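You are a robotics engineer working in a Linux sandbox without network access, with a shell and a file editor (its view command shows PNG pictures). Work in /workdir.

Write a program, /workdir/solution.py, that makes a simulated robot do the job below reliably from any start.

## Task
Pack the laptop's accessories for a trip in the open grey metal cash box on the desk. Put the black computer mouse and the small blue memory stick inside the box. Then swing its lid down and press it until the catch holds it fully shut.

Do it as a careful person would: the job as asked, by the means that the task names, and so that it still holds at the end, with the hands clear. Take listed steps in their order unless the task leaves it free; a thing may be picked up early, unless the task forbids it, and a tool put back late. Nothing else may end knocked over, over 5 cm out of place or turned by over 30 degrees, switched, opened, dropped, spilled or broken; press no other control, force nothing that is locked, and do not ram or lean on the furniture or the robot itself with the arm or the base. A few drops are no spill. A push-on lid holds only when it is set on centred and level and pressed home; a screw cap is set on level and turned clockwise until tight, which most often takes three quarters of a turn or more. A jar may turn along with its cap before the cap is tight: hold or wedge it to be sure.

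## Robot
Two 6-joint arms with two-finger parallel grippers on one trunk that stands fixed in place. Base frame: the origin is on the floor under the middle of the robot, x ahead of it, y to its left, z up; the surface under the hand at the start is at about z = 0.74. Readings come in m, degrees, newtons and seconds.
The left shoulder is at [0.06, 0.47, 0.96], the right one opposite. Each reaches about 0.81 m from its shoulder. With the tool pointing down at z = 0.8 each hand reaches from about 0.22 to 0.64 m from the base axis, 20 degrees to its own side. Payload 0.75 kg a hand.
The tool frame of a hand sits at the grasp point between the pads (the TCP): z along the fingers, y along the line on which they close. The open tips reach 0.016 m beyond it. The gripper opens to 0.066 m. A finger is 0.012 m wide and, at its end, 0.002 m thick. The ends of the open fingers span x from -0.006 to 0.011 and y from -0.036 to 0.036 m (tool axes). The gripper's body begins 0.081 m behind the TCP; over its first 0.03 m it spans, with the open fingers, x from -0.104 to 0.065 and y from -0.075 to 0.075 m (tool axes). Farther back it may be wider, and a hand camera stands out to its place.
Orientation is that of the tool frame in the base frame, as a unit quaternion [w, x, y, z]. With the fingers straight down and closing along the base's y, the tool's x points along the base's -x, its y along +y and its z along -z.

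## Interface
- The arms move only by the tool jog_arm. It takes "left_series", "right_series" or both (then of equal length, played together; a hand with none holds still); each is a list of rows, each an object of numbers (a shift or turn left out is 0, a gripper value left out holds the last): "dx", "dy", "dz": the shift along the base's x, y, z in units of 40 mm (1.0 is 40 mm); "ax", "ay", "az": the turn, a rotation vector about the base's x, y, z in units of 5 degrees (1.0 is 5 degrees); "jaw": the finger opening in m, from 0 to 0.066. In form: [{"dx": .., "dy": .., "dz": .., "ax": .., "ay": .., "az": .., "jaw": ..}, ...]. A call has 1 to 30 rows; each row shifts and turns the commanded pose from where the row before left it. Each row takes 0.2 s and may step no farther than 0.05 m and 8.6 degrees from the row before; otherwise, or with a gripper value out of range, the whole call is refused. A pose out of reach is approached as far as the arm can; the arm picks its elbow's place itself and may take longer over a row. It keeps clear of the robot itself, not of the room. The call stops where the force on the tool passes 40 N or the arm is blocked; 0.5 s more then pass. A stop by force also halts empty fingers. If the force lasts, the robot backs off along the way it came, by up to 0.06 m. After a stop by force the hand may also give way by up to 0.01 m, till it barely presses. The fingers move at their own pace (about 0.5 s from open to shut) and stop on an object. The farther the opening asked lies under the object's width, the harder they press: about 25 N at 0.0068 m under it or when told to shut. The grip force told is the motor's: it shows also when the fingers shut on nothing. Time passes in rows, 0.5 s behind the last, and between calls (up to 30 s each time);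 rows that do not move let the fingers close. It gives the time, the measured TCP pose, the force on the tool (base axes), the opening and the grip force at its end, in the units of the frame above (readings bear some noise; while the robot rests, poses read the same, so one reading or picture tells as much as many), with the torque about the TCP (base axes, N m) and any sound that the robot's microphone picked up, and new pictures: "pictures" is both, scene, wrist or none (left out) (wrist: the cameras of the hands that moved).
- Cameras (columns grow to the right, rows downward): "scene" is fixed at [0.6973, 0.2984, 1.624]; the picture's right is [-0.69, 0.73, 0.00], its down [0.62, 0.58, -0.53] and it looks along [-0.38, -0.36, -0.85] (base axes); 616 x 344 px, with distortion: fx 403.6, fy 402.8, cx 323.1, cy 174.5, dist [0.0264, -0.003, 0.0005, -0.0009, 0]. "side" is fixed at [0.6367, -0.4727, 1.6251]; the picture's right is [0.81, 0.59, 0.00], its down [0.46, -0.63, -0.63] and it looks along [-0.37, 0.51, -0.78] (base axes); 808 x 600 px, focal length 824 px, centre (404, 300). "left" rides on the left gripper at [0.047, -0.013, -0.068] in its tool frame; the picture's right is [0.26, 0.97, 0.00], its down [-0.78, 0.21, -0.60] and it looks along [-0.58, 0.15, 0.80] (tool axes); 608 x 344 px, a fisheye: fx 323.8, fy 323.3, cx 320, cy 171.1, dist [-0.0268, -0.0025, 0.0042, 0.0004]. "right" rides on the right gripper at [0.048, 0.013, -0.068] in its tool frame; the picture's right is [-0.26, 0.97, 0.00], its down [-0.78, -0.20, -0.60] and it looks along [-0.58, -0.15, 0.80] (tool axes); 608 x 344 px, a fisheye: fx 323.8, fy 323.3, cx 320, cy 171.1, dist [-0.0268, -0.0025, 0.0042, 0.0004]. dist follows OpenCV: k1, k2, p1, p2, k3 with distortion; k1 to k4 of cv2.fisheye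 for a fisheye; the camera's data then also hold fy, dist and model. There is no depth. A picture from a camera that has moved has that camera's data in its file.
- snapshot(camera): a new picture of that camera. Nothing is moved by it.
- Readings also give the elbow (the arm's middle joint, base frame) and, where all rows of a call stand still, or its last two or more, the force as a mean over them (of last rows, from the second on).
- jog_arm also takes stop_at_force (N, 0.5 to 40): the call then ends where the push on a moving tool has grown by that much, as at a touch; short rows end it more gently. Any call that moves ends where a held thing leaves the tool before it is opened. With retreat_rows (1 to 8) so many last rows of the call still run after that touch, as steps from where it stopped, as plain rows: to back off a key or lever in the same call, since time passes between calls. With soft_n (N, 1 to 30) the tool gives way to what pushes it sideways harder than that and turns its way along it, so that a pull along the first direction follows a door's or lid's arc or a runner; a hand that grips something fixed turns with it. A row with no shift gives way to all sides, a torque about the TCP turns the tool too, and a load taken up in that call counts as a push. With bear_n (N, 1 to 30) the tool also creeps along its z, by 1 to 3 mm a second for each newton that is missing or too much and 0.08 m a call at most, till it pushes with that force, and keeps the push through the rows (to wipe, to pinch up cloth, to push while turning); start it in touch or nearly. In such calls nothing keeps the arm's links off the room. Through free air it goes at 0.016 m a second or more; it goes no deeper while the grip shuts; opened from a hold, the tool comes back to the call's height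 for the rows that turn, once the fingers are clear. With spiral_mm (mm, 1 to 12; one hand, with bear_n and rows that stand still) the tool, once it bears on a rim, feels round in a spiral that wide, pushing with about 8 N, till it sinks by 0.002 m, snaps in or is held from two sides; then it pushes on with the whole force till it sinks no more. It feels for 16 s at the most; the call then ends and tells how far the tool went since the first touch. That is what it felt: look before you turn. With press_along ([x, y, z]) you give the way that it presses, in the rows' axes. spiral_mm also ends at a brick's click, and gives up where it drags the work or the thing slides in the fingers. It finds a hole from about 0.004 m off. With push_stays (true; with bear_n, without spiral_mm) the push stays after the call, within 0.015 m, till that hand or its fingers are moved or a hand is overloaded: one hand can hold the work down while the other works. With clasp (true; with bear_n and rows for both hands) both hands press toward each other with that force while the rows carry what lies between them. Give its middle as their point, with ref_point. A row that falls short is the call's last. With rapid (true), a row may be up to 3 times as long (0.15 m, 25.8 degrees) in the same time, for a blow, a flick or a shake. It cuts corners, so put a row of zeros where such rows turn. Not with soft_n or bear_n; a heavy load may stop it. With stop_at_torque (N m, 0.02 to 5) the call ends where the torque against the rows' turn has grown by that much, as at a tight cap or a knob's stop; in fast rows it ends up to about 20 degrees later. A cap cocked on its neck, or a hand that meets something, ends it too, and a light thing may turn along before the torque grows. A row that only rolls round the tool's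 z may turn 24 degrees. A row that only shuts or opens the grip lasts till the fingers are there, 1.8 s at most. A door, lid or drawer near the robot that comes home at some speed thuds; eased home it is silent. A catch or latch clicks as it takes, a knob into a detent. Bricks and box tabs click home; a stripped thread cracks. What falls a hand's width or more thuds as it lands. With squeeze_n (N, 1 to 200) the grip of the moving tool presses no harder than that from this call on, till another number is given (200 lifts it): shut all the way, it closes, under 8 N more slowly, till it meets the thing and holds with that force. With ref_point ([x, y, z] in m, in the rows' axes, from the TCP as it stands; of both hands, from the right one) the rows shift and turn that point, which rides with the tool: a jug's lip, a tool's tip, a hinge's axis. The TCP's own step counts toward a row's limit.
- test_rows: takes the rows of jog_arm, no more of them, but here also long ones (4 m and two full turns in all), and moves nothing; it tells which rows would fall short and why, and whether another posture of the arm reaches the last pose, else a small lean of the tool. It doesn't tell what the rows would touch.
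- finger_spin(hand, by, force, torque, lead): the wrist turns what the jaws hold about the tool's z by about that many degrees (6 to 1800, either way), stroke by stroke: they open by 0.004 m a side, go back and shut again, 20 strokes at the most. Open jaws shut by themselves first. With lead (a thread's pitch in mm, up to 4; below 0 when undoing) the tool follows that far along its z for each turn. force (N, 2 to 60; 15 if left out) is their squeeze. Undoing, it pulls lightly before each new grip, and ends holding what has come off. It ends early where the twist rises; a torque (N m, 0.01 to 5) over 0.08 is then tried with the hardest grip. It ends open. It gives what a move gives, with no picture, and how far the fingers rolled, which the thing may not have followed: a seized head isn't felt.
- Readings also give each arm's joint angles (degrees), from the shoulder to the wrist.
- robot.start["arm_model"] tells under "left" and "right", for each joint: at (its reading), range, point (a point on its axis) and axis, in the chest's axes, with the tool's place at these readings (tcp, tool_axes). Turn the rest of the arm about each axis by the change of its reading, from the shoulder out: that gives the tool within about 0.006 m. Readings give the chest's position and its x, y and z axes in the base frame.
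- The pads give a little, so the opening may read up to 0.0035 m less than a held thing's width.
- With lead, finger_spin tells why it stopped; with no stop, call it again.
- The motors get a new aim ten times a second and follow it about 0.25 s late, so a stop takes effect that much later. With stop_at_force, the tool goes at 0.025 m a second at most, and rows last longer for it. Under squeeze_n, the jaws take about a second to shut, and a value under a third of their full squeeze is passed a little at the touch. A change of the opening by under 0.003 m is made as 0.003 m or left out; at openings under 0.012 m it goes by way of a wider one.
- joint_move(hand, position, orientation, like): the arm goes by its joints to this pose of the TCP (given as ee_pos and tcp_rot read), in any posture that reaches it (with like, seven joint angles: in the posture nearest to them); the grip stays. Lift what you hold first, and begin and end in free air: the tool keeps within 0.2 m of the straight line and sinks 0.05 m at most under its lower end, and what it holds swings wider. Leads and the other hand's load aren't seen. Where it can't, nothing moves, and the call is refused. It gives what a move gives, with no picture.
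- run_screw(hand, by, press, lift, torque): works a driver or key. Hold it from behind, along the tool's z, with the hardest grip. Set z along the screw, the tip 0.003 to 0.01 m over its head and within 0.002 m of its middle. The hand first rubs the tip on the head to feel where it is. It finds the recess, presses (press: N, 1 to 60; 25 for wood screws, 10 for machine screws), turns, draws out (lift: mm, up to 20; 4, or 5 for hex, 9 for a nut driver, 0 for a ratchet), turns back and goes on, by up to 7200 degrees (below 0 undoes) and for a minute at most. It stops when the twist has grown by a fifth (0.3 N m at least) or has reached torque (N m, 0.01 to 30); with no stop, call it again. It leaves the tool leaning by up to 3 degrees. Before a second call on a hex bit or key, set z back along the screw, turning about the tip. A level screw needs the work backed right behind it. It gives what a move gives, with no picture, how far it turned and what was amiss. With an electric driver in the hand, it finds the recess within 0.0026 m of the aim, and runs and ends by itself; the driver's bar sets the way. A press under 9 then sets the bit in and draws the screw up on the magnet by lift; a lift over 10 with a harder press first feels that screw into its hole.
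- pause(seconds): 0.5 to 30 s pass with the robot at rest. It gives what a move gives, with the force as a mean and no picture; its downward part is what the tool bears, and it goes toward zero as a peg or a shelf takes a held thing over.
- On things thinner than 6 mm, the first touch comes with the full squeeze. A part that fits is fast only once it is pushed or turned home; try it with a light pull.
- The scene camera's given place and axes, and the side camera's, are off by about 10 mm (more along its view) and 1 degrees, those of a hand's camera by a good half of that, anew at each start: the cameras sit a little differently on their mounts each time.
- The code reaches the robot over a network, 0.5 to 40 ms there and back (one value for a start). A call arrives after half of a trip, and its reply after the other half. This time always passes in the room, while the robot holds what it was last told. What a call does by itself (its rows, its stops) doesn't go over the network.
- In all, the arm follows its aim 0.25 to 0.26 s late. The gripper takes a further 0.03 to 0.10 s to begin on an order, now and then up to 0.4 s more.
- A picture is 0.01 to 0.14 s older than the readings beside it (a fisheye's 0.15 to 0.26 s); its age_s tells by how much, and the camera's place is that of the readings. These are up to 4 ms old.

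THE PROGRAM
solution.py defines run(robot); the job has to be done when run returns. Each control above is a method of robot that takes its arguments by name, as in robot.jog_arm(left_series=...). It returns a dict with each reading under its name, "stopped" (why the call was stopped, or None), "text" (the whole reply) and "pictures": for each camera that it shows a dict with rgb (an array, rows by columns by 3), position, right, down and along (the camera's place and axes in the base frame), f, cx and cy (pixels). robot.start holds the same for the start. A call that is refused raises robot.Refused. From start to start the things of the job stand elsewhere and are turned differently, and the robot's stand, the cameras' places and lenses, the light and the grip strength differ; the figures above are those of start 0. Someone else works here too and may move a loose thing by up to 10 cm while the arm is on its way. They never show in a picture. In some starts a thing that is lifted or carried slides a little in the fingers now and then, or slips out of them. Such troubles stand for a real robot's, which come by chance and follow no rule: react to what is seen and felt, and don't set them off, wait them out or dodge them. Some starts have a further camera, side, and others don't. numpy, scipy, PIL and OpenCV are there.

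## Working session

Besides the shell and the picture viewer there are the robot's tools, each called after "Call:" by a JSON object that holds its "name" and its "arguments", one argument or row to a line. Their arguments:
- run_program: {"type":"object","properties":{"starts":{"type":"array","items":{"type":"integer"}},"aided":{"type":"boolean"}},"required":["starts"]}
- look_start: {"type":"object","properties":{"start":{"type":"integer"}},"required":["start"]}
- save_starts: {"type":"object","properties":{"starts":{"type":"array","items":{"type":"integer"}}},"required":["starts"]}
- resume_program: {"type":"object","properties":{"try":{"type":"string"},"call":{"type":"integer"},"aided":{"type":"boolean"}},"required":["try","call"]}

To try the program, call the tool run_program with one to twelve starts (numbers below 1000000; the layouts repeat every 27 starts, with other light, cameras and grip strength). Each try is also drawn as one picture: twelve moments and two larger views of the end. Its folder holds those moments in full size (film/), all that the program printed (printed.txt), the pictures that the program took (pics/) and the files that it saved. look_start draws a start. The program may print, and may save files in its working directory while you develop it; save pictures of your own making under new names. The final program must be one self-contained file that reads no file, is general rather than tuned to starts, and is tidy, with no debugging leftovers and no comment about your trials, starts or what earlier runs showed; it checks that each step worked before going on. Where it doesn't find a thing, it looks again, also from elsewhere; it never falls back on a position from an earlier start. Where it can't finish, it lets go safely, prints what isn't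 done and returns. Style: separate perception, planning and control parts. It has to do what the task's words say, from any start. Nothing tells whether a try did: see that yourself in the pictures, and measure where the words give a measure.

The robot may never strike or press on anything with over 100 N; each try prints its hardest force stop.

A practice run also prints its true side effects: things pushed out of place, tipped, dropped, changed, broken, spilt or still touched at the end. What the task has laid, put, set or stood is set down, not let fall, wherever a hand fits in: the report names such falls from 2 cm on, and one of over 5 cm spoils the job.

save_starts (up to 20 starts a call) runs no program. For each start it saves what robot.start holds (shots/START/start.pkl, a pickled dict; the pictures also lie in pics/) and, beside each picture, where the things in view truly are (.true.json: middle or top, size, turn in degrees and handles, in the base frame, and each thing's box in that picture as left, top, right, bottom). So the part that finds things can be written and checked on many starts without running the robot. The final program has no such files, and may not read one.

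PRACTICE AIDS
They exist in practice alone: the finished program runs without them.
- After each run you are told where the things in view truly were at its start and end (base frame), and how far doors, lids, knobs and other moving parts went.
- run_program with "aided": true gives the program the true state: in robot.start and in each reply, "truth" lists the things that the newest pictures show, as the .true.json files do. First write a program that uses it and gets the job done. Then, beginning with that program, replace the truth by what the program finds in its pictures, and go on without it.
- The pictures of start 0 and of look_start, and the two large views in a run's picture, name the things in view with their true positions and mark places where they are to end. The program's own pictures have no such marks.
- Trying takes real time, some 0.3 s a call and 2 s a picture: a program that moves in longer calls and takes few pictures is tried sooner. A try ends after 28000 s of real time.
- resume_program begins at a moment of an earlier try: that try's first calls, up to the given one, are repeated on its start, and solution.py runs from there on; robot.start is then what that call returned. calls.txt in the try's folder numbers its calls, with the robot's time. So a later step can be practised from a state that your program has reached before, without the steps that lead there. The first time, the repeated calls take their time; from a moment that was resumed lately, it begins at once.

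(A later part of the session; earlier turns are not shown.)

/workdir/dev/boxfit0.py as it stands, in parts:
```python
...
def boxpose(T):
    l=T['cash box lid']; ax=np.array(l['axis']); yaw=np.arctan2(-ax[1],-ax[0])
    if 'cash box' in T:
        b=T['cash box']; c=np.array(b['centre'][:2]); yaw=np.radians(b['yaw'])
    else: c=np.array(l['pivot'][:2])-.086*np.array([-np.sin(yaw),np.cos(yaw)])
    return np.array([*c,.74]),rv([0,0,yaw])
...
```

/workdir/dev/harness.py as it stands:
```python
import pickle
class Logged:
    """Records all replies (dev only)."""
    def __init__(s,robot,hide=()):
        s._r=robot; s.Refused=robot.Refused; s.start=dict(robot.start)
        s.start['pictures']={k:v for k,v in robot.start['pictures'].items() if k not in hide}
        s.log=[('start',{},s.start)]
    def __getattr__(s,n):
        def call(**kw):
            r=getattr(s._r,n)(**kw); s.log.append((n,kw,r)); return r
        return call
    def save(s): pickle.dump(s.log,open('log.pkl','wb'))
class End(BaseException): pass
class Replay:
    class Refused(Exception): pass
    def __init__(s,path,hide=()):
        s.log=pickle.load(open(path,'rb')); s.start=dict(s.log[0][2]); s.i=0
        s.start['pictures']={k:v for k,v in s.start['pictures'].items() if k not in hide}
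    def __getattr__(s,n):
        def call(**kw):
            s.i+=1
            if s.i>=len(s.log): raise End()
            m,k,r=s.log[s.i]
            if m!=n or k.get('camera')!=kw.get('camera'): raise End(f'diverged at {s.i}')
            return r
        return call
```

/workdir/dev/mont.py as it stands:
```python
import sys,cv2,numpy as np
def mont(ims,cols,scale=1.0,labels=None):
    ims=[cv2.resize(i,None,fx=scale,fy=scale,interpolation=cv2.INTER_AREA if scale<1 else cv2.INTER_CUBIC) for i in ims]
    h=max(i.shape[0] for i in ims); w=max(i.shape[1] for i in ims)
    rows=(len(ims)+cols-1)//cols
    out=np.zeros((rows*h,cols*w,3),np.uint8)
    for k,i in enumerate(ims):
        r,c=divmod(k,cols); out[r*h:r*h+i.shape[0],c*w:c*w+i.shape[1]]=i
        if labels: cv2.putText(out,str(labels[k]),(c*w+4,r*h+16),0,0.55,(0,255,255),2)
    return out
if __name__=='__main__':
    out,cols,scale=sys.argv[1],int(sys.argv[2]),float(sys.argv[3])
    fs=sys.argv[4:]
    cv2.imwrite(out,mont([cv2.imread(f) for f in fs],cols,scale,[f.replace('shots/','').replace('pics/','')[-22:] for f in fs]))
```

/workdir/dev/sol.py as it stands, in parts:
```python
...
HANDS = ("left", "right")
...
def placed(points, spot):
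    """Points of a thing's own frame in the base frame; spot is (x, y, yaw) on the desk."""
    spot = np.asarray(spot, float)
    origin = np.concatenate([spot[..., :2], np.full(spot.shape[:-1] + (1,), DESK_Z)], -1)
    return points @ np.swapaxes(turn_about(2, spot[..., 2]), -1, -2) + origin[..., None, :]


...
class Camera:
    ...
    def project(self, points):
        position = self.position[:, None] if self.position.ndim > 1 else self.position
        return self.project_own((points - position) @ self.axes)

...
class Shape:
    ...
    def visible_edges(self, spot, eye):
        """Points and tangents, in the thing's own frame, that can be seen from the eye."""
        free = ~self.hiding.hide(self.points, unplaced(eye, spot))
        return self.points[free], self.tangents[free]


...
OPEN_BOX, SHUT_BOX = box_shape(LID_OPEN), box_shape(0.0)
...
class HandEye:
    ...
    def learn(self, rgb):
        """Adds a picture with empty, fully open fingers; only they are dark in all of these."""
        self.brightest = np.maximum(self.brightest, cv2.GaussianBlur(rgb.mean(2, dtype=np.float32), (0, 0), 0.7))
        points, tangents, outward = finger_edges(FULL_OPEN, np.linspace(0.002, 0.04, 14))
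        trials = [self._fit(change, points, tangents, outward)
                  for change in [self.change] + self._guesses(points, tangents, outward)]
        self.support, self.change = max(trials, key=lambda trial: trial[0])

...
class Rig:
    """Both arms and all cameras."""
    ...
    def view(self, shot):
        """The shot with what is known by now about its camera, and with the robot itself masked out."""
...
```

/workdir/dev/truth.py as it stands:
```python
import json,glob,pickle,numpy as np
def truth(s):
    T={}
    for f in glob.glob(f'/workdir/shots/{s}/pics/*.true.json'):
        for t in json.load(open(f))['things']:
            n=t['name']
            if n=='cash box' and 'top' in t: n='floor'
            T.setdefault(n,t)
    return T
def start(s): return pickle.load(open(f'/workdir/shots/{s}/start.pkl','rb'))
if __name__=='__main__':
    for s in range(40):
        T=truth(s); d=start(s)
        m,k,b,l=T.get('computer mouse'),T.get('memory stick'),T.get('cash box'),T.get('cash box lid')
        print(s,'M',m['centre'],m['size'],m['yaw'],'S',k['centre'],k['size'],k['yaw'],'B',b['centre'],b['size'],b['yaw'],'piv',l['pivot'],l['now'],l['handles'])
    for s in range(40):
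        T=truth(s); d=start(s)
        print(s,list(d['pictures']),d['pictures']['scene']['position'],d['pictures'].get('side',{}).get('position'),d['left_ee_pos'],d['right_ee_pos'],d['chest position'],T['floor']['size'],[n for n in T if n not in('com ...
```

Call:
{"name": "run_program", "arguments": {
  "starts": [0,2,4,5,7,9,10,14,22,24]
}}

```text
start 0: the program ran to its end; ended at 31 s after 19 calls; force stops 0; side effects: none; picture: runs/007_start0/film.png
truly, at the start (base frame, m): computer mouse middle [0.542, 0.091, 0.757], turned 85.0 degrees; cash box top [0.389, -0.156, 0.744], turned -18.0 degrees; memory stick middle [0.235, 0.067, 0.744], turned 132.0 degrees; cash box lid middle [0.43, -0.032, 0.874], turned to 105.0 degrees (shut 0.0, open 105.0); cash box middle [0.389, -0.156, 0.766], turned -18.0 degrees; laptop enter key middle [0.457, 0.242, 0.757], slid to -0.0 (shut 0.0, open 0.001); laptop period key middle [0.434, 0.288, 0.757], slid to -0.0 (shut 0.0, open 0.001); laptop delete key middle [0.502, 0.238, 0.757], slid to -0.0 (shut 0.0, open 0.001); laptop semicolon key middle [0.457, 0.277, 0.757], slid to -0.0 (shut 0.0, open 0.001)
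truly, at the end (base frame, m): computer mouse middle [0.542, 0.091, 0.757], turned 85.0 degrees; cash box top [0.389, -0.156, 0.744], turned -18.0 degrees; memory stick middle [0.235, 0.067, 0.744], turned 132.0 degrees; cash box lid middle [0.43, -0.032, 0.874], turned to 105.0 degrees (shut 0.0, open 105.0); laptop z key middle [0.434, 0.468, 0.757], slid to -0.0 (shut 0.0, open 0.001); laptop x key middle [0.434, 0.446, 0.757], slid to -0.0 (shut 0.0, open 0.001); laptop shift key middle [0.434, 0.495, 0.757], slid to -0.0 (shut 0.0, open 0.001); laptop space bar middle [0.411, 0.378, 0.757], slid to -0.0 (shut 0.0, open 0.001); laptop c key middle [0.434, 0.423, 0.757], slid to -0.0 (shut 0.0, open 0.001); laptop v key middle [0.434, 0.401, 0.757], slid to -0.0 (shut 0.0, open 0.001); laptop a key middle [0.457, 0.479, 0.757], slid to -0.0 (shut 0.0, open 0.001); laptop s key middle [0.457, 0.457, 0.757], slid to -0.0 (shut 0.0, open 0.001); laptop b key middle [0.434, 0.378, 0.757], slid to -0.0 (shut 0.0, open 0.001); laptop d key middle [0.457, 0.434, 0.757], slid to -0.0 (shut 0.0, open 0.001); laptop f key middle [0.457, 0.412, 0.757], slid to -0.0 (shut 0.0, open 0.001); laptop n key middle [0.434, 0.356, 0.757], slid to -0.0 (shut 0.0, open 0.001)
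truly, parts that move: cash box lid turns from 0 (shut) to 105 (open) degrees: 105 at the start, 105 to 105 on the way, 105 at the end; laptop enter key slides from 0 (shut) to 1 (open) mm: -0 at the start, -0 to -0 on the way, -0 at the end; laptop period key slides from 0 (shut) to 1 (open) mm: -0 at the start, -0 to -0 on the way, -0 at the end; laptop delete key slides from 0 (shut) to 1 (open) mm: -0 at the start, -0 to -0 on the way, -0 at the end; laptop semicolon key slides from 0 (shut) to 1 (open) mm: -0 at the start, -0 to -0 on the way, -0 at the end; laptop lid turns from 0 (shut) to 125 (open) degrees: 113 at the start, 113 to 113 on the way, 113 at the end; laptop power button slides from 0 (shut) to 1 (open) mm: -0 at the start, -0 to -0 on the way, -0 at the end; laptop p key slides from 0 (shut) to 1 (open) mm: -0 at the start, -0 to -0 on the way, -0 at the end

start 2: the program ran to its end; ended at 32 s after 19 calls; force stops 0; side effects: none; picture: runs/007_start2/film.png
truly, at the start (base frame, m): computer mouse middle [0.591, 0.126, 0.757], turned -157.0 degrees; cash box top [0.479, -0.075, 0.744], turned 165.0 degrees; memory stick middle [0.312, 0.218, 0.744], turned -105.0 degrees; cash box lid middle [0.445, -0.201, 0.874], turned to 105.0 degrees (shut 0.0, open 105.0); cash box middle [0.479, -0.075, 0.766], turned 165.0 degrees
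truly, at the end (base frame, m): computer mouse middle [0.591, 0.126, 0.757], turned -157.0 degrees; cash box top [0.479, -0.075, 0.744], turned 165.0 degrees; memory stick middle [0.312, 0.218, 0.744], turned -105.0 degrees; cash box lid middle [0.445, -0.201, 0.874], turned to 105.0 degrees (shut 0.0, open 105.0); laptop space bar middle [0.511, 0.378, 0.757], slid to -0.0 (shut 0.0, open 0.001); laptop z key middle [0.534, 0.468, 0.757], slid to -0.0 (shut 0.0, open 0.001); laptop shift key middle [0.534, 0.495, 0.757], slid to -0.0 (shut 0.0, open 0.001); laptop x key middle [0.534, 0.446, 0.757], slid to -0.0 (shut 0.0, open 0.001); laptop c key middle [0.534, 0.423, 0.757], slid to -0.0 (shut 0.0, open 0.001); laptop v key middle [0.534, 0.401, 0.757], slid to -0.0 (shut 0.0, open 0.001); laptop b key middle [0.534, 0.378, 0.757], slid to -0.0 (shut 0.0, open 0.001); laptop a key middle [0.557, 0.479, 0.757], slid to -0.0 (shut 0.0, open 0.001); laptop s key middle [0.557, 0.457, 0.757], slid to -0.0 (shut 0.0, open 0.001); laptop d key middle [0.557, 0.434, 0.757], slid to -0.0 (shut 0.0, open 0.001); laptop n key middle [0.534, 0.356, 0.757], slid to -0.0 (shut 0.0, open 0.001); laptop f key middle [0.557, 0.412, 0.757], slid to -0.0 (shut 0.0, open 0.001)
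truly, parts that move: cash box lid turns from 0 (shut) to 105 (open) degrees: 105 at the start, 105 to 105 on the way, 105 at the end; laptop enter key slides from 0 (shut) to 1 (open) mm: -0 at the start, -0 to -0 on the way, -0 at the end; laptop delete key slides from 0 (shut) to 1 (open) mm: -0 at the start, -0 to -0 on the way, -0 at the end; laptop period key slides from 0 (shut) to 1 (open) mm: -0 at the start, -0 to -0 on the way, -0 at the end; laptop semicolon key slides from 0 (shut) to 1 (open) mm: -0 at the start, -0 to -0 on the way, -0 at the end; laptop power button slides from 0 (shut) to 1 (open) mm: -0 at the start, -0 to -0 on the way, -0 at the end; laptop p key slides from 0 (shut) to 1 (open) mm: -0 at the start, -0 to -0 on the way, -0 at the end; laptop l key slides from 0 (shut) to 1 (open) mm: -0 at the start, -0 to -0 on the way, -0 at the end

start 4: the program ran to its end; ended at 32 s after 19 calls; force stops 0; side effects: none; picture: runs/007_start4/film.png
truly, at the start (base frame, m): computer mouse middle [0.509, 0.007, 0.757], turned -139.0 degrees; cash box top [0.362, -0.158, 0.744], turned 178.0 degrees; memory stick middle [0.326, 0.091, 0.744], turned -83.0 degrees; cash box lid middle [0.357, -0.288, 0.874], turned to 105.0 degrees (shut 0.0, open 105.0); laptop enter key middle [0.457, 0.192, 0.757], slid to -0.0 (shut 0.0, open 0.001); laptop period key middle [0.434, 0.238, 0.757], slid to -0.0 (shut 0.0, open 0.001); laptop semicolon key middle [0.457, 0.227, 0.757], slid to -0.0 (shut 0.0, open 0.001); cash box middle [0.362, -0.158, 0.766], turned 178.0 degrees; laptop comma key middle [0.434, 0.261, 0.757], slid to -0.0 (shut 0.0, open 0.001); laptop delete key middle [0.502, 0.188, 0.757], slid to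 -0.0 (shut 0.0, open 0.001); laptop l key middle [0.457, 0.249, 0.757], slid to -0.0 (shut 0.0, open 0.001); laptop p key middle [0.479, 0.227, 0.757], slid to -0.0 (shut 0.0, open 0.001); laptop m key middle [0.434, 0.283, 0.757], slid to -0.0 (shut 0.0, open 0.001); laptop power button middle [0.532, 0.17, 0.757], slid to -0.0 (shut 0.0, open 0.001); laptop o key middle [0.479, 0.249, 0.757], slid to -0.0 (shut 0.0, open 0.001); laptop k key middle [0.457, 0.272, 0.757], slid to -0.0 (shut 0.0, open 0.001)
truly, at the end (base frame, m): computer mouse middle [0.509, 0.007, 0.757], turned -139.0 degrees; cash box top [0.362, -0.158, 0.744], turned 178.0 degrees; memory stick middle [0.326, 0.091, 0.744], turned -83.0 degrees; cash box lid middle [0.357, -0.288, 0.874], turned to 105.0 degrees (shut 0.0, open 105.0); laptop shift key middle [0.434, 0.445, 0.757], slid to -0.0 (shut 0.0, open 0.001); laptop z key middle [0.434, 0.418, 0.757], slid to -0.0 (shut 0.0, open 0.001); laptop x key middle [0.434, 0.396, 0.757], slid to -0.0 (shut 0.0, open 0.001); document envelope middle [0.544, 0.721, 0.962], turned -89.0 degrees; laptop a key middle [0.457, 0.429, 0.757], slid to -0.0 (shut 0.0, open 0.001); laptop c key middle [0.434, 0.373, 0.757], slid to -0.0 (shut 0.0, open 0.001); laptop s key middle [0.457, 0.407, 0.757], slid to -0.0 (shut 0.0, open 0.001); laptop space bar middle [0.411, 0.328, 0.757], slid to -0.0 (shut 0.0, open 0.001); agenda middle [0.552, 0.717, 0.947], turned -89.0 degrees; stuffed envelope middle [0.555, 0.726, 0.967], turned -93.0 degrees; laptop v key middle [0.434, 0.351, 0.757], slid to -0.0 (shut 0.0, open 0.001); laptop d key middle [0.457, 0.384, 0.757], slid to -0.0 (shut 0.0, open 0.001)
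truly, parts that move: cash box lid turns from 0 (shut) to 105 (open) degrees: 105 at the start, 105 to 105 on the way, 105 at the end; laptop enter key slides from 0 (shut) to 1 (open) mm: -0 at the start, -0 to -0 on the way, -0 at the end; laptop period key slides from 0 (shut) to 1 (open) mm: -0 at the start, -0 to -0 on the way, -0 at the end; laptop semicolon key slides from 0 (shut) to 1 (open) mm: -0 at the start, -0 to -0 on the way, -0 at the end; laptop comma key slides from 0 (shut) to 1 (open) mm: -0 at the start, -0 to -0 on the way, -0 at the end; laptop delete key slides from 0 (shut) to 1 (open) mm: -0 at the start, -0 to -0 on the way, -0 at the end; laptop l key slides from 0 (shut) to 1 (open) mm: -0 at the start, -0 to -0 on the way, -0 at the end; laptop p key slides from 0 (shut) to 1 (open) mm: -0 at the start, -0 to -0 on the way, -0 at the end

start 5: the program ran to its end; ended at 32 s after 19 calls; force stops 0; side effects: none; picture: runs/007_start5/film.png
truly, at the start (base frame, m): computer mouse middle [0.525, 0.114, 0.757], turned -78.0 degrees; cash box top [0.361, -0.122, 0.744], turned -55.0 degrees; memory stick middle [0.248, 0.178, 0.744], turned 128.0 degrees; cash box lid middle [0.468, -0.047, 0.874], turned to 105.0 degrees (shut 0.0, open 105.0); cash box middle [0.361, -0.122, 0.766], turned -55.0 degrees; laptop enter key middle [0.457, 0.242, 0.757], slid to -0.0 (shut 0.0, open 0.001); laptop period key middle [0.434, 0.288, 0.757], slid to -0.0 (shut 0.0, open 0.001); laptop semicolon key middle [0.457, 0.277, 0.757], slid to -0.0 (shut 0.0, open 0.001); laptop comma key middle [0.434, 0.311, 0.757], slid to -0.0 (shut 0.0, open 0.001); laptop delete key middle [0.502, 0.238, 0.757], slid to -0.0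 (shut 0.0, open 0.001); laptop l key middle [0.457, 0.299, 0.757], slid to -0.0 (shut 0.0, open 0.001); laptop p key middle [0.479, 0.277, 0.757], slid to -0.0 (shut 0.0, open 0.001); laptop m key middle [0.434, 0.333, 0.757], slid to -0.0 (shut 0.0, open 0.001); laptop power button middle [0.532, 0.22, 0.757], slid to -0.0 (shut 0.0, open 0.001); laptop o key middle [0.479, 0.299, 0.757], slid to -0.0 (shut 0.0, open 0.001); laptop k key middle [0.457, 0.322, 0.757], slid to -0.0 (shut 0.0, open 0.001)
truly, at the end (base frame, m): computer mouse middle [0.525, 0.114, 0.757], turned -78.0 degrees; cash box top [0.361, -0.122, 0.744], turned -55.0 degrees; memory stick middle [0.248, 0.178, 0.744], turned 128.0 degrees; cash box lid middle [0.468, -0.047, 0.874], turned to 105.0 degrees (shut 0.0, open 105.0); laptop z key middle [0.434, 0.468, 0.757], slid to -0.0 (shut 0.0, open 0.001); laptop x key middle [0.434, 0.446, 0.757], slid to -0.0 (shut 0.0, open 0.001); laptop shift key middle [0.434, 0.495, 0.757], slid to -0.0 (shut 0.0, open 0.001); laptop space bar middle [0.411, 0.378, 0.757], slid to -0.0 (shut 0.0, open 0.001); laptop c key middle [0.434, 0.423, 0.757], slid to -0.0 (shut 0.0, open 0.001); laptop v key middle [0.434, 0.401, 0.757], slid to -0.0 (shut 0.0, open 0.001); laptop s key middle [0.457, 0.457, 0.757], slid to -0.0 (shut 0.0, open 0.001); laptop a key middle [0.457, 0.479, 0.757], slid to -0.0 (shut 0.0, open 0.001); laptop b key middle [0.434, 0.378, 0.757], slid to -0.0 (shut 0.0, open 0.001); laptop d key middle [0.457, 0.434, 0.757], slid to -0.0 (shut 0.0, open 0.001); laptop f key middle [0.457, 0.412, 0.757], slid to -0.0 (shut 0.0, open 0.001); laptop n key middle [0.434, 0.356, 0.757], slid to -0.0 (shut 0.0, open 0.001)
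truly, parts that move: cash box lid turns from 0 (shut) to 105 (open) degrees: 105 at the start, 105 to 105 on the way, 105 at the end; laptop enter key slides from 0 (shut) to 1 (open) mm: -0 at the start, -0 to -0 on the way, -0 at the end; laptop period key slides from 0 (shut) to 1 (open) mm: -0 at the start, -0 to -0 on the way, -0 at the end; laptop semicolon key slides from 0 (shut) to 1 (open) mm: -0 at the start, -0 to -0 on the way, -0 at the end; laptop comma key slides from 0 (shut) to 1 (open) mm: -0 at the start, -0 to -0 on the way, -0 at the end; laptop delete key slides from 0 (shut) to 1 (open) mm: -0 at the start, -0 to -0 on the way, -0 at the end; laptop l key slides from 0 (shut) to 1 (open) mm: -0 at the start, -0 to -0 on the way, -0 at the end; laptop p key slides from 0 (shut) to 1 (open) mm: -0 at the start, -0 to -0 on the way, -0 at the end

start 7: the program ran to its end; ended at 32 s after 19 calls; force stops 0; side effects: none; picture: runs/007_start7/film.png
truly, at the start (base frame, m): computer mouse middle [0.57, 0.154, 0.757], turned 130.0 degrees; cash box top [0.429, -0.119, 0.744], turned -179.0 degrees; memory stick middle [0.312, 0.138, 0.744], turned 13.0 degrees; cash box lid middle [0.431, -0.249, 0.874], turned to 105.0 degrees (shut 0.0, open 105.0); cash box middle [0.429, -0.119, 0.766], turned -179.0 degrees; laptop enter key middle [0.507, 0.292, 0.757], slid to -0.0 (shut 0.0, open 0.001); laptop period key middle [0.484, 0.338, 0.757], slid to -0.0 (shut 0.0, open 0.001); laptop semicolon key middle [0.507, 0.327, 0.757], slid to -0.0 (shut 0.0, open 0.001)
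truly, at the end (base frame, m): computer mouse middle [0.57, 0.154, 0.757], turned 130.0 degrees; cash box top [0.429, -0.119, 0.744], turned -179.0 degrees; memory stick middle [0.312, 0.138, 0.744], turned 13.0 degrees; cash box lid middle [0.431, -0.249, 0.874], turned to 105.0 degrees (shut 0.0, open 105.0); laptop space bar middle [0.461, 0.428, 0.757], slid to -0.0 (shut 0.0, open 0.001); laptop c key middle [0.484, 0.473, 0.757], slid to -0.0 (shut 0.0, open 0.001); laptop x key middle [0.484, 0.496, 0.757], slid to -0.0 (shut 0.0, open 0.001); laptop v key middle [0.484, 0.451, 0.757], slid to -0.0 (shut 0.0, open 0.001); laptop z key middle [0.484, 0.518, 0.757], slid to -0.0 (shut 0.0, open 0.001); laptop b key middle [0.484, 0.428, 0.757], slid to -0.0 (shut 0.0, open 0.001); laptop n key middle [0.484, 0.406, 0.757], slid to -0.0 (shut 0.0, open 0.001); laptop shift key middle [0.484, 0.545, 0.757], slid to -0.0 (shut 0.0, open 0.001); laptop m key middle [0.484, 0.383, 0.757], slid to -0.0 (shut 0.0, open 0.001); laptop d key middle [0.507, 0.484, 0.757], slid to -0.0 (shut 0.0, open 0.001); laptop middle [0.482, 0.41, 0.748], turned -90.0 degrees; laptop f key middle [0.507, 0.462, 0.757], slid to -0.0 (shut 0.0, open 0.001)
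truly, parts that move: cash box lid turns from 0 (shut) to 105 (open) degrees: 105 at the start, 105 to 105 on the way, 105 at the end; laptop enter key slides from 0 (shut) to 1 (open) mm: -0 at the start, -0 to -0 on the way, -0 at the end; laptop period key slides from 0 (shut) to 1 (open) mm: -0 at the start, -0 to -0 on the way, -0 at the end; laptop semicolon key slides from 0 (shut) to 1 (open) mm: -0 at the start, -0 to -0 on the way, -0 at the end; laptop delete key slides from 0 (shut) to 1 (open) mm: -0 at the start, -0 to -0 on the way, -0 at the end; laptop power button slides from 0 (shut) to 1 (open) mm: -0 at the start, -0 to -0 on the way, -0 at the end; laptop p key slides from 0 (shut) to 1 (open) mm: -0 at the start, -0 to -0 on the way, -0 at the end; laptop lid turns from 0 (shut) to 125 (open) degrees: 113 at the start, 113 to 113 on the way, 113 at the end

start 9: the program ran to its end; ended at 33 s after 19 calls; force stops 0; side effects: none; picture: runs/007_start9/film.png
truly, at the start (base frame, m): computer mouse middle [0.583, 0.208, 0.757], turned -123.0 degrees; cash box top [0.487, -0.022, 0.744], turned -170.0 degrees; memory stick middle [0.303, 0.252, 0.744], turned 174.0 degrees; cash box lid middle [0.509, -0.15, 0.874], turned to 105.0 degrees (shut 0.0, open 105.0); cash box middle [0.487, -0.022, 0.766], turned -170.0 degrees; laptop enter key middle [0.557, 0.342, 0.757], slid to -0.0 (shut 0.0, open 0.001); laptop period key middle [0.534, 0.388, 0.757], slid to -0.0 (shut 0.0, open 0.001); laptop semicolon key middle [0.557, 0.377, 0.757], slid to -0.0 (shut 0.0, open 0.001); laptop comma key middle [0.534, 0.411, 0.757], slid to -0.0 (shut 0.0, open 0.001)
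truly, at the end (base frame, m): computer mouse middle [0.583, 0.208, 0.757], turned -123.0 degrees; cash box top [0.487, -0.022, 0.744], turned -170.0 degrees; memory stick middle [0.303, 0.252, 0.744], turned 174.0 degrees; cash box lid middle [0.509, -0.15, 0.874], turned to 105.0 degrees (shut 0.0, open 105.0); laptop space bar middle [0.511, 0.478, 0.757], slid to -0.0 (shut 0.0, open 0.001); laptop b key middle [0.534, 0.478, 0.757], slid to -0.0 (shut 0.0, open 0.001); laptop n key middle [0.534, 0.456, 0.757], slid to -0.0 (shut 0.0, open 0.001); laptop v key middle [0.534, 0.501, 0.757], slid to -0.0 (shut 0.0, open 0.001); laptop m key middle [0.534, 0.433, 0.757], slid to -0.0 (shut 0.0, open 0.001); laptop c key middle [0.534, 0.523, 0.757], slid to -0.0 (shut 0.0, open 0.001); laptop comma key middle [0.534, 0.411, 0.757], slid to -0.0 (shut 0.0, open 0.001); laptop middle [0.532, 0.46, 0.748], turned -90.0 degrees; laptop x key middle [0.534, 0.546, 0.757], slid to -0.0 (shut 0.0, open 0.001); laptop period key middle [0.534, 0.388, 0.757], slid to -0.0 (shut 0.0, open 0.001); laptop z key middle [0.534, 0.568, 0.757], slid to -0.0 (shut 0.0, open 0.001); laptop h key middle [0.557, 0.467, 0.757], slid to -0.0 (shut 0.0, open 0.001)
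truly, parts that move: cash box lid turns from 0 (shut) to 105 (open) degrees: 105 at the start, 105 to 105 on the way, 105 at the end; laptop enter key slides from 0 (shut) to 1 (open) mm: -0 at the start, -0 to -0 on the way, -0 at the end; laptop period key slides from 0 (shut) to 1 (open) mm: -0 at the start, -0 to -0 on the way, -0 at the end; laptop semicolon key slides from 0 (shut) to 1 (open) mm: -0 at the start, -0 to -0 on the way, -0 at the end; laptop comma key slides from 0 (shut) to 1 (open) mm: -0 at the start, -0 to -0 on the way, -0 at the end; laptop delete key slides from 0 (shut) to 1 (open) mm: -0 at the start, -0 to -0 on the way, -0 at the end; laptop power button slides from 0 (shut) to 1 (open) mm: -0 at the start, -0 to -0 on the way, -0 at the end; laptop p key slides from 0 (shut) to 1 (open) mm: -0 at the start, -0 to -0 on the way, -0 at the end

start 10: the program ran to its end; ended at 32 s after 19 calls; force stops 0; side effects: none; picture: runs/007_start10/film.png
truly, at the start (base frame, m): computer mouse middle [0.426, 0.046, 0.757], turned 153.0 degrees; cash box top [0.371, -0.166, 0.744], turned -40.0 degrees; memory stick middle [0.321, 0.054, 0.744], turned -39.0 degrees; cash box lid middle [0.455, -0.066, 0.874], turned to 105.0 degrees (shut 0.0, open 105.0); cash box middle [0.371, -0.166, 0.766], turned -40.0 degrees; laptop enter key middle [0.407, 0.192, 0.757], slid to -0.0 (shut 0.0, open 0.001); laptop period key middle [0.384, 0.238, 0.757], slid to -0.0 (shut 0.0, open 0.001); laptop semicolon key middle [0.407, 0.227, 0.757], slid to -0.0 (shut 0.0, open 0.001); laptop delete key middle [0.452, 0.188, 0.757], slid to -0.0 (shut 0.0, open 0.001); laptop p key middle [0.429, 0.227, 0.757], slid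 to -0.0 (shut 0.0, open 0.001); laptop power button middle [0.482, 0.17, 0.757], slid to -0.0 (shut 0.0, open 0.001); laptop comma key middle [0.384, 0.261, 0.757], slid to -0.0 (shut 0.0, open 0.001); laptop l key middle [0.407, 0.249, 0.757], slid to -0.0 (shut 0.0, open 0.001); laptop zero key middle [0.452, 0.227, 0.757], slid to -0.0 (shut 0.0, open 0.001); laptop o key middle [0.429, 0.249, 0.757], slid to -0.0 (shut 0.0, open 0.001); laptop k key middle [0.407, 0.272, 0.757], slid to -0.0 (shut 0.0, open 0.001)
truly, at the end (base frame, m): computer mouse middle [0.426, 0.046, 0.757], turned 153.0 degrees; cash box top [0.371, -0.166, 0.744], turned -40.0 degrees; memory stick middle [0.321, 0.054, 0.744], turned -39.0 degrees; cash box lid middle [0.455, -0.066, 0.874], turned to 105.0 degrees (shut 0.0, open 105.0); document envelope middle [0.494, 0.721, 0.962], turned -89.0 degrees; laptop shift key middle [0.384, 0.445, 0.757], slid to -0.0 (shut 0.0, open 0.001); laptop z key middle [0.384, 0.418, 0.757], slid to -0.0 (shut 0.0, open 0.001); stuffed envelope middle [0.505, 0.726, 0.967], turned -93.0 degrees; agenda middle [0.502, 0.717, 0.947], turned -89.0 degrees; magazine middle [0.504, 0.722, 0.955], turned -89.0 degrees; laptop x key middle [0.384, 0.396, 0.757], slid to -0.0 (shut 0.0, open 0.001); laptop a key middle [0.407, 0.429, 0.757], slid to -0.0 (shut 0.0, open 0.001); laptop s key middle [0.407, 0.407, 0.757], slid to -0.0 (shut 0.0, open 0.001); laptop c key middle [0.384, 0.373, 0.757], slid to -0.0 (shut 0.0, open 0.001); report middle [0.503, 0.723, 0.937], turned -88.0 degrees; laptop d key middle [0.407, 0.384, 0.757], slid to -0.0 (shut 0.0, open 0.001)
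truly, parts that move: cash box lid turns from 0 (shut) to 105 (open) degrees: 105 at the start, 105 to 105 on the way, 105 at the end; laptop enter key slides from 0 (shut) to 1 (open) mm: -0 at the start, -0 to -0 on the way, -0 at the end; laptop period key slides from 0 (shut) to 1 (open) mm: -0 at the start, -0 to -0 on the way, -0 at the end; laptop semicolon key slides from 0 (shut) to 1 (open) mm: -0 at the start, -0 to -0 on the way, -0 at the end; laptop delete key slides from 0 (shut) to 1 (open) mm: -0 at the start, -0 to -0 on the way, -0 at the end; laptop p key slides from 0 (shut) to 1 (open) mm: -0 at the start, -0 to -0 on the way, -0 at the end; laptop power button slides from 0 (shut) to 1 (open) mm: -0 at the start, -0 to -0 on the way, -0 at the end; laptop comma key slides from 0 (shut) to 1 (open) mm: -0 at the start, -0 to -0 on the way, -0 at the end

start 14: the program ran to its end; ended at 31 s after 19 calls; force stops 0; side effects: none; picture: runs/007_start14/film.png
truly, at the start (base frame, m): computer mouse middle [0.425, 0.086, 0.757], turned -164.0 degrees; cash box top [0.512, -0.134, 0.744], turned -104.0 degrees; memory stick middle [0.314, 0.103, 0.744], turned 155.0 degrees; cash box lid middle [0.638, -0.165, 0.874], turned to 105.0 degrees (shut 0.0, open 105.0); cash box middle [0.512, -0.134, 0.766], turned -104.0 degrees; laptop enter key middle [0.507, 0.242, 0.757], slid to -0.0 (shut 0.0, open 0.001); laptop period key middle [0.484, 0.288, 0.757], slid to -0.0 (shut 0.0, open 0.001); laptop semicolon key middle [0.507, 0.277, 0.757], slid to -0.0 (shut 0.0, open 0.001); laptop comma key middle [0.484, 0.311, 0.757], slid to -0.0 (shut 0.0, open 0.001); laptop l key middle [0.507, 0.299, 0.757], slid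 to -0.0 (shut 0.0, open 0.001); laptop delete key middle [0.552, 0.238, 0.757], slid to -0.0 (shut 0.0, open 0.001); laptop p key middle [0.529, 0.277, 0.757], slid to -0.0 (shut 0.0, open 0.001); laptop m key middle [0.484, 0.333, 0.757], slid to -0.0 (shut 0.0, open 0.001)
truly, at the end (base frame, m): computer mouse middle [0.425, 0.086, 0.757], turned -164.0 degrees; cash box top [0.512, -0.134, 0.744], turned -104.0 degrees; memory stick middle [0.314, 0.103, 0.744], turned 155.0 degrees; cash box lid middle [0.638, -0.165, 0.874], turned to 105.0 degrees (shut 0.0, open 105.0); laptop space bar middle [0.461, 0.378, 0.757], slid to -0.0 (shut 0.0, open 0.001); laptop z key middle [0.484, 0.468, 0.757], slid to -0.0 (shut 0.0, open 0.001); laptop shift key middle [0.484, 0.495, 0.757], slid to -0.0 (shut 0.0, open 0.001); laptop x key middle [0.484, 0.446, 0.757], slid to -0.0 (shut 0.0, open 0.001); laptop c key middle [0.484, 0.423, 0.757], slid to -0.0 (shut 0.0, open 0.001); laptop v key middle [0.484, 0.401, 0.757], slid to -0.0 (shut 0.0, open 0.001); laptop b key middle [0.484, 0.378, 0.757], slid to -0.0 (shut 0.0, open 0.001); laptop a key middle [0.507, 0.479, 0.757], slid to -0.0 (shut 0.0, open 0.001); laptop s key middle [0.507, 0.457, 0.757], slid to -0.0 (shut 0.0, open 0.001); laptop d key middle [0.507, 0.434, 0.757], slid to -0.0 (shut 0.0, open 0.001); laptop f key middle [0.507, 0.412, 0.757], slid to -0.0 (shut 0.0, open 0.001); laptop n key middle [0.484, 0.356, 0.757], slid to -0.0 (shut 0.0, open 0.001)
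truly, parts that move: cash box lid turns from 0 (shut) to 105 (open) degrees: 105 at the start, 105 to 105 on the way, 105 at the end; laptop enter key slides from 0 (shut) to 1 (open) mm: -0 at the start, -0 to -0 on the way, -0 at the end; laptop period key slides from 0 (shut) to 1 (open) mm: -0 at the start, -0 to -0 on the way, -0 at the end; laptop semicolon key slides from 0 (shut) to 1 (open) mm: -0 at the start, -0 to -0 on the way, -0 at the end; laptop comma key slides from 0 (shut) to 1 (open) mm: -0 at the start, -0 to -0 on the way, -0 at the end; laptop l key slides from 0 (shut) to 1 (open) mm: -0 at the start, -0 to -0 on the way, -0 at the end; laptop delete key slides from 0 (shut) to 1 (open) mm: -0 at the start, -0 to -0 on the way, -0 at the end; laptop p key slides from 0 (shut) to 1 (open) mm: -0 at the start, -0 to -0 on the way, -0 at the end

start 22: the program ran to its end; ended at 38 s after 20 calls; force stops 0; side effects: none; picture: runs/007_start22/film.png
truly, at the start (base frame, m): computer mouse middle [0.559, 0.126, 0.757], turned 158.0 degrees; cash box top [0.321, -0.072, 0.744], turned 4.0 degrees; memory stick middle [0.403, 0.128, 0.744], turned 113.0 degrees; cash box lid middle [0.312, 0.057, 0.874], turned to 105.0 degrees (shut 0.0, open 105.0); document envelope middle [0.544, 0.771, 0.962], turned -89.0 degrees; stuffed envelope middle [0.555, 0.776, 0.967], turned -93.0 degrees; magazine middle [0.554, 0.772, 0.955], turned -89.0 degrees; agenda middle [0.552, 0.767, 0.947], turned -89.0 degrees; report middle [0.553, 0.773, 0.937], turned -88.0 degrees; document envelope middle [0.541, 0.774, 0.895], turned -91.0 degrees; stuffed envelope middle [0.544, 0.785, 0.901], turned -87.0 degrees; report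 middle [0.554, 0.784, 0.885], turned -88.0 degrees; time book middle [0.553, 0.773, 0.875], turned -88.0 degrees; stuffed envelope middle [0.546, 0.778, 0.843], turned -91.0 degrees; magazine middle [0.553, 0.765, 0.837], turned -88.0 degrees; diary middle [0.545, 0.775, 0.828], turned -90.0 degrees
truly, at the end (base frame, m): computer mouse middle [0.559, 0.126, 0.757], turned 158.0 degrees; cash box top [0.321, -0.072, 0.744], turned 4.0 degrees; memory stick middle [0.403, 0.128, 0.744], turned 113.0 degrees; cash box lid middle [0.312, 0.057, 0.874], turned to 105.0 degrees (shut 0.0, open 105.0); laptop z key middle [0.435, 0.468, 0.757], slid to -0.0 (shut 0.0, open 0.001); laptop shift key middle [0.435, 0.495, 0.757], slid to -0.0 (shut 0.0, open 0.001); laptop x key middle [0.435, 0.446, 0.757], slid to -0.0 (shut 0.0, open 0.001); laptop space bar middle [0.411, 0.378, 0.757], slid to -0.0 (shut 0.0, open 0.001); laptop c key middle [0.435, 0.423, 0.757], slid to -0.0 (shut 0.0, open 0.001); laptop v key middle [0.435, 0.401, 0.757], slid to -0.0 (shut 0.0, open 0.001); laptop a key middle [0.457, 0.479, 0.757], slid to -0.0 (shut 0.0, open 0.001); laptop s key middle [0.457, 0.457, 0.757], slid to -0.0 (shut 0.0, open 0.001); laptop d key middle [0.457, 0.434, 0.757], slid to -0.0 (shut 0.0, open 0.001); laptop b key middle [0.435, 0.378, 0.757], slid to -0.0 (shut 0.0, open 0.001); laptop f key middle [0.457, 0.412, 0.757], slid to -0.0 (shut 0.0, open 0.001); laptop n key middle [0.435, 0.356, 0.757], slid to -0.0 (shut 0.0, open 0.001)
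truly, parts that move: cash box lid turns from 0 (shut) to 105 (open) degrees: 105 at the start, 105 to 105 on the way, 105 at the end; laptop enter key slides from 0 (shut) to 1 (open) mm: -0 at the start, -0 to -0 on the way, -0 at the end; laptop delete key slides from 0 (shut) to 1 (open) mm: -0 at the start, -0 to -0 on the way, -0 at the end; laptop power button slides from 0 (shut) to 1 (open) mm: -0 at the start, -0 to -0 on the way, -0 at the end; laptop semicolon key slides from 0 (shut) to 1 (open) mm: -0 at the start, -0 to -0 on the way, -0 at the end; laptop period key slides from 0 (shut) to 1 (open) mm: -0 at the start, -0 to -0 on the way, -0 at the end; laptop p key slides from 0 (shut) to 1 (open) mm: -0 at the start, -0 to -0 on the way, -0 at the end; laptop zero key slides from 0 (shut) to 1 (open) mm: -0 at the start, -0 to -0 on the way, -0 at the end

start 24: the program ran to its end; ended at 32 s after 19 calls; force stops 0; side effects: none; picture: runs/007_start24/film.png
truly, at the start (base frame, m): computer mouse middle [0.428, 0.034, 0.757], turned -8.0 degrees; cash box top [0.422, -0.198, 0.744], turned -73.0 degrees; memory stick middle [0.259, 0.083, 0.744], turned 60.0 degrees; cash box lid middle [0.546, -0.16, 0.874], turned to 105.0 degrees (shut 0.0, open 105.0); cash box middle [0.422, -0.198, 0.766], turned -73.0 degrees; laptop enter key middle [0.507, 0.192, 0.757], slid to -0.0 (shut 0.0, open 0.001); laptop period key middle [0.484, 0.238, 0.757], slid to -0.0 (shut 0.0, open 0.001); laptop semicolon key middle [0.507, 0.227, 0.757], slid to -0.0 (shut 0.0, open 0.001); laptop comma key middle [0.484, 0.261, 0.757], slid to -0.0 (shut 0.0, open 0.001); laptop delete key middle [0.552, 0.188, 0.757], slid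 to -0.0 (shut 0.0, open 0.001); laptop l key middle [0.507, 0.249, 0.757], slid to -0.0 (shut 0.0, open 0.001); laptop p key middle [0.529, 0.227, 0.757], slid to -0.0 (shut 0.0, open 0.001)
truly, at the end (base frame, m): computer mouse middle [0.428, 0.034, 0.757], turned -8.0 degrees; cash box top [0.422, -0.198, 0.744], turned -73.0 degrees; memory stick middle [0.259, 0.083, 0.744], turned 60.0 degrees; cash box lid middle [0.546, -0.16, 0.874], turned to 105.0 degrees (shut 0.0, open 105.0); laptop shift key middle [0.484, 0.445, 0.757], slid to -0.0 (shut 0.0, open 0.001); laptop z key middle [0.484, 0.418, 0.757], slid to -0.0 (shut 0.0, open 0.001); laptop x key middle [0.484, 0.396, 0.757], slid to -0.0 (shut 0.0, open 0.001); laptop c key middle [0.484, 0.373, 0.757], slid to -0.0 (shut 0.0, open 0.001); laptop space bar middle [0.461, 0.328, 0.757], slid to -0.0 (shut 0.0, open 0.001); laptop a key middle [0.507, 0.429, 0.757], slid to -0.0 (shut 0.0, open 0.001); laptop s key middle [0.507, 0.407, 0.757], slid to -0.0 (shut 0.0, open 0.001); laptop v key middle [0.484, 0.351, 0.757], slid to -0.0 (shut 0.0, open 0.001); laptop d key middle [0.507, 0.384, 0.757], slid to -0.0 (shut 0.0, open 0.001); laptop b key middle [0.484, 0.328, 0.757], slid to -0.0 (shut 0.0, open 0.001); document envelope middle [0.594, 0.721, 0.962], turned -89.0 degrees; laptop f key middle [0.507, 0.362, 0.757], slid to -0.0 (shut 0.0, open 0.001)
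truly, parts that move: cash box lid turns from 0 (shut) to 105 (open) degrees: 105 at the start, 105 to 105 on the way, 105 at the end; laptop enter key slides from 0 (shut) to 1 (open) mm: -0 at the start, -0 to -0 on the way, -0 at the end; laptop period key slides from 0 (shut) to 1 (open) mm: -0 at the start, -0 to -0 on the way, -0 at the end; laptop semicolon key slides from 0 (shut) to 1 (open) mm: -0 at the start, -0 to -0 on the way, -0 at the end; laptop comma key slides from 0 (shut) to 1 (open) mm: -0 at the start, -0 to -0 on the way, -0 at the end; laptop delete key slides from 0 (shut) to 1 (open) mm: -0 at the start, -0 to -0 on the way, -0 at the end; laptop l key slides from 0 (shut) to 1 (open) mm: -0 at the start, -0 to -0 on the way, -0 at the end; laptop p key slides from 0 (shut) to 1 (open) mm: -0 at the start, -0 to -0 on the way, -0 at the end
```

```bash
cd /workdir/dev
cat > surv.py <<'E'
from sol import *
import pickle,time,sys
from harness import Replay
from truth import truth
from mont import mont
from boxfit0 import boxpose
S=[0,2,4,5,7,9,10,14,22,24]
def tspot(s):
    c,R=boxpose(truth(s)); return np.array([c[0],c[1],np.arctan2(R[1,0],R[0,0])])
def load(s,hide=()):
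    rig=Rig(Replay(f'../runs/007_start{s}/log.pkl',hide)); shots=[x for x in pickle.load(open(f'../runs/007_start{s}/shots.pkl','rb')) if x.source not in hide]
    for x in shots:
        if x.source in HANDS: rig.arms[x.source].eye.learn(x.rgb)
    return rig,shots
def draw(view,items=(),k=1,cam=None):
    cam=cam or view.camera; im=cv2.resize(view.rgb[...,::-1].astype(np.uint8),None,fx=k,fy=k)
    m=cv2.resize(view.seen,None,fx=k,fy=k)==0; im[m]=im[m]*.7+[0,50,0]
    for shape,spot in items:
        P=placed(shape.visible_edges(spot,cam.position)[0],spot) if hasattr(shape,'visible_edges') else shape.outline(cam,np.r_[spot[:3],0])[0]
        for p in cam.project(P): cv2.circle(im,tuple(np.round(p*k).astype(int)),1,(0,0,255),-1)
    return im
if __name__=='__main__':
    ims=[]
    for s in (0,7):
        rig,shots=load(s); print([(round(a.eye.support,2)) for a in rig.arms.values()])
        for x in shots[4:]:
            im=draw(rig.view(x),[(OPEN_BOX,tspot(s))]); ims.append(im if x.source!='side' else cv2.resize(im,None,fx=.57,fy=.57))
    cv2.imwrite('/tmp/a.png',mont(ims,3,.85))
E
python surv.py
```

```text
[np.float64(0.94), np.float64(1.0)]
[np.float64(1.0), np.float64(1.0)]
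```

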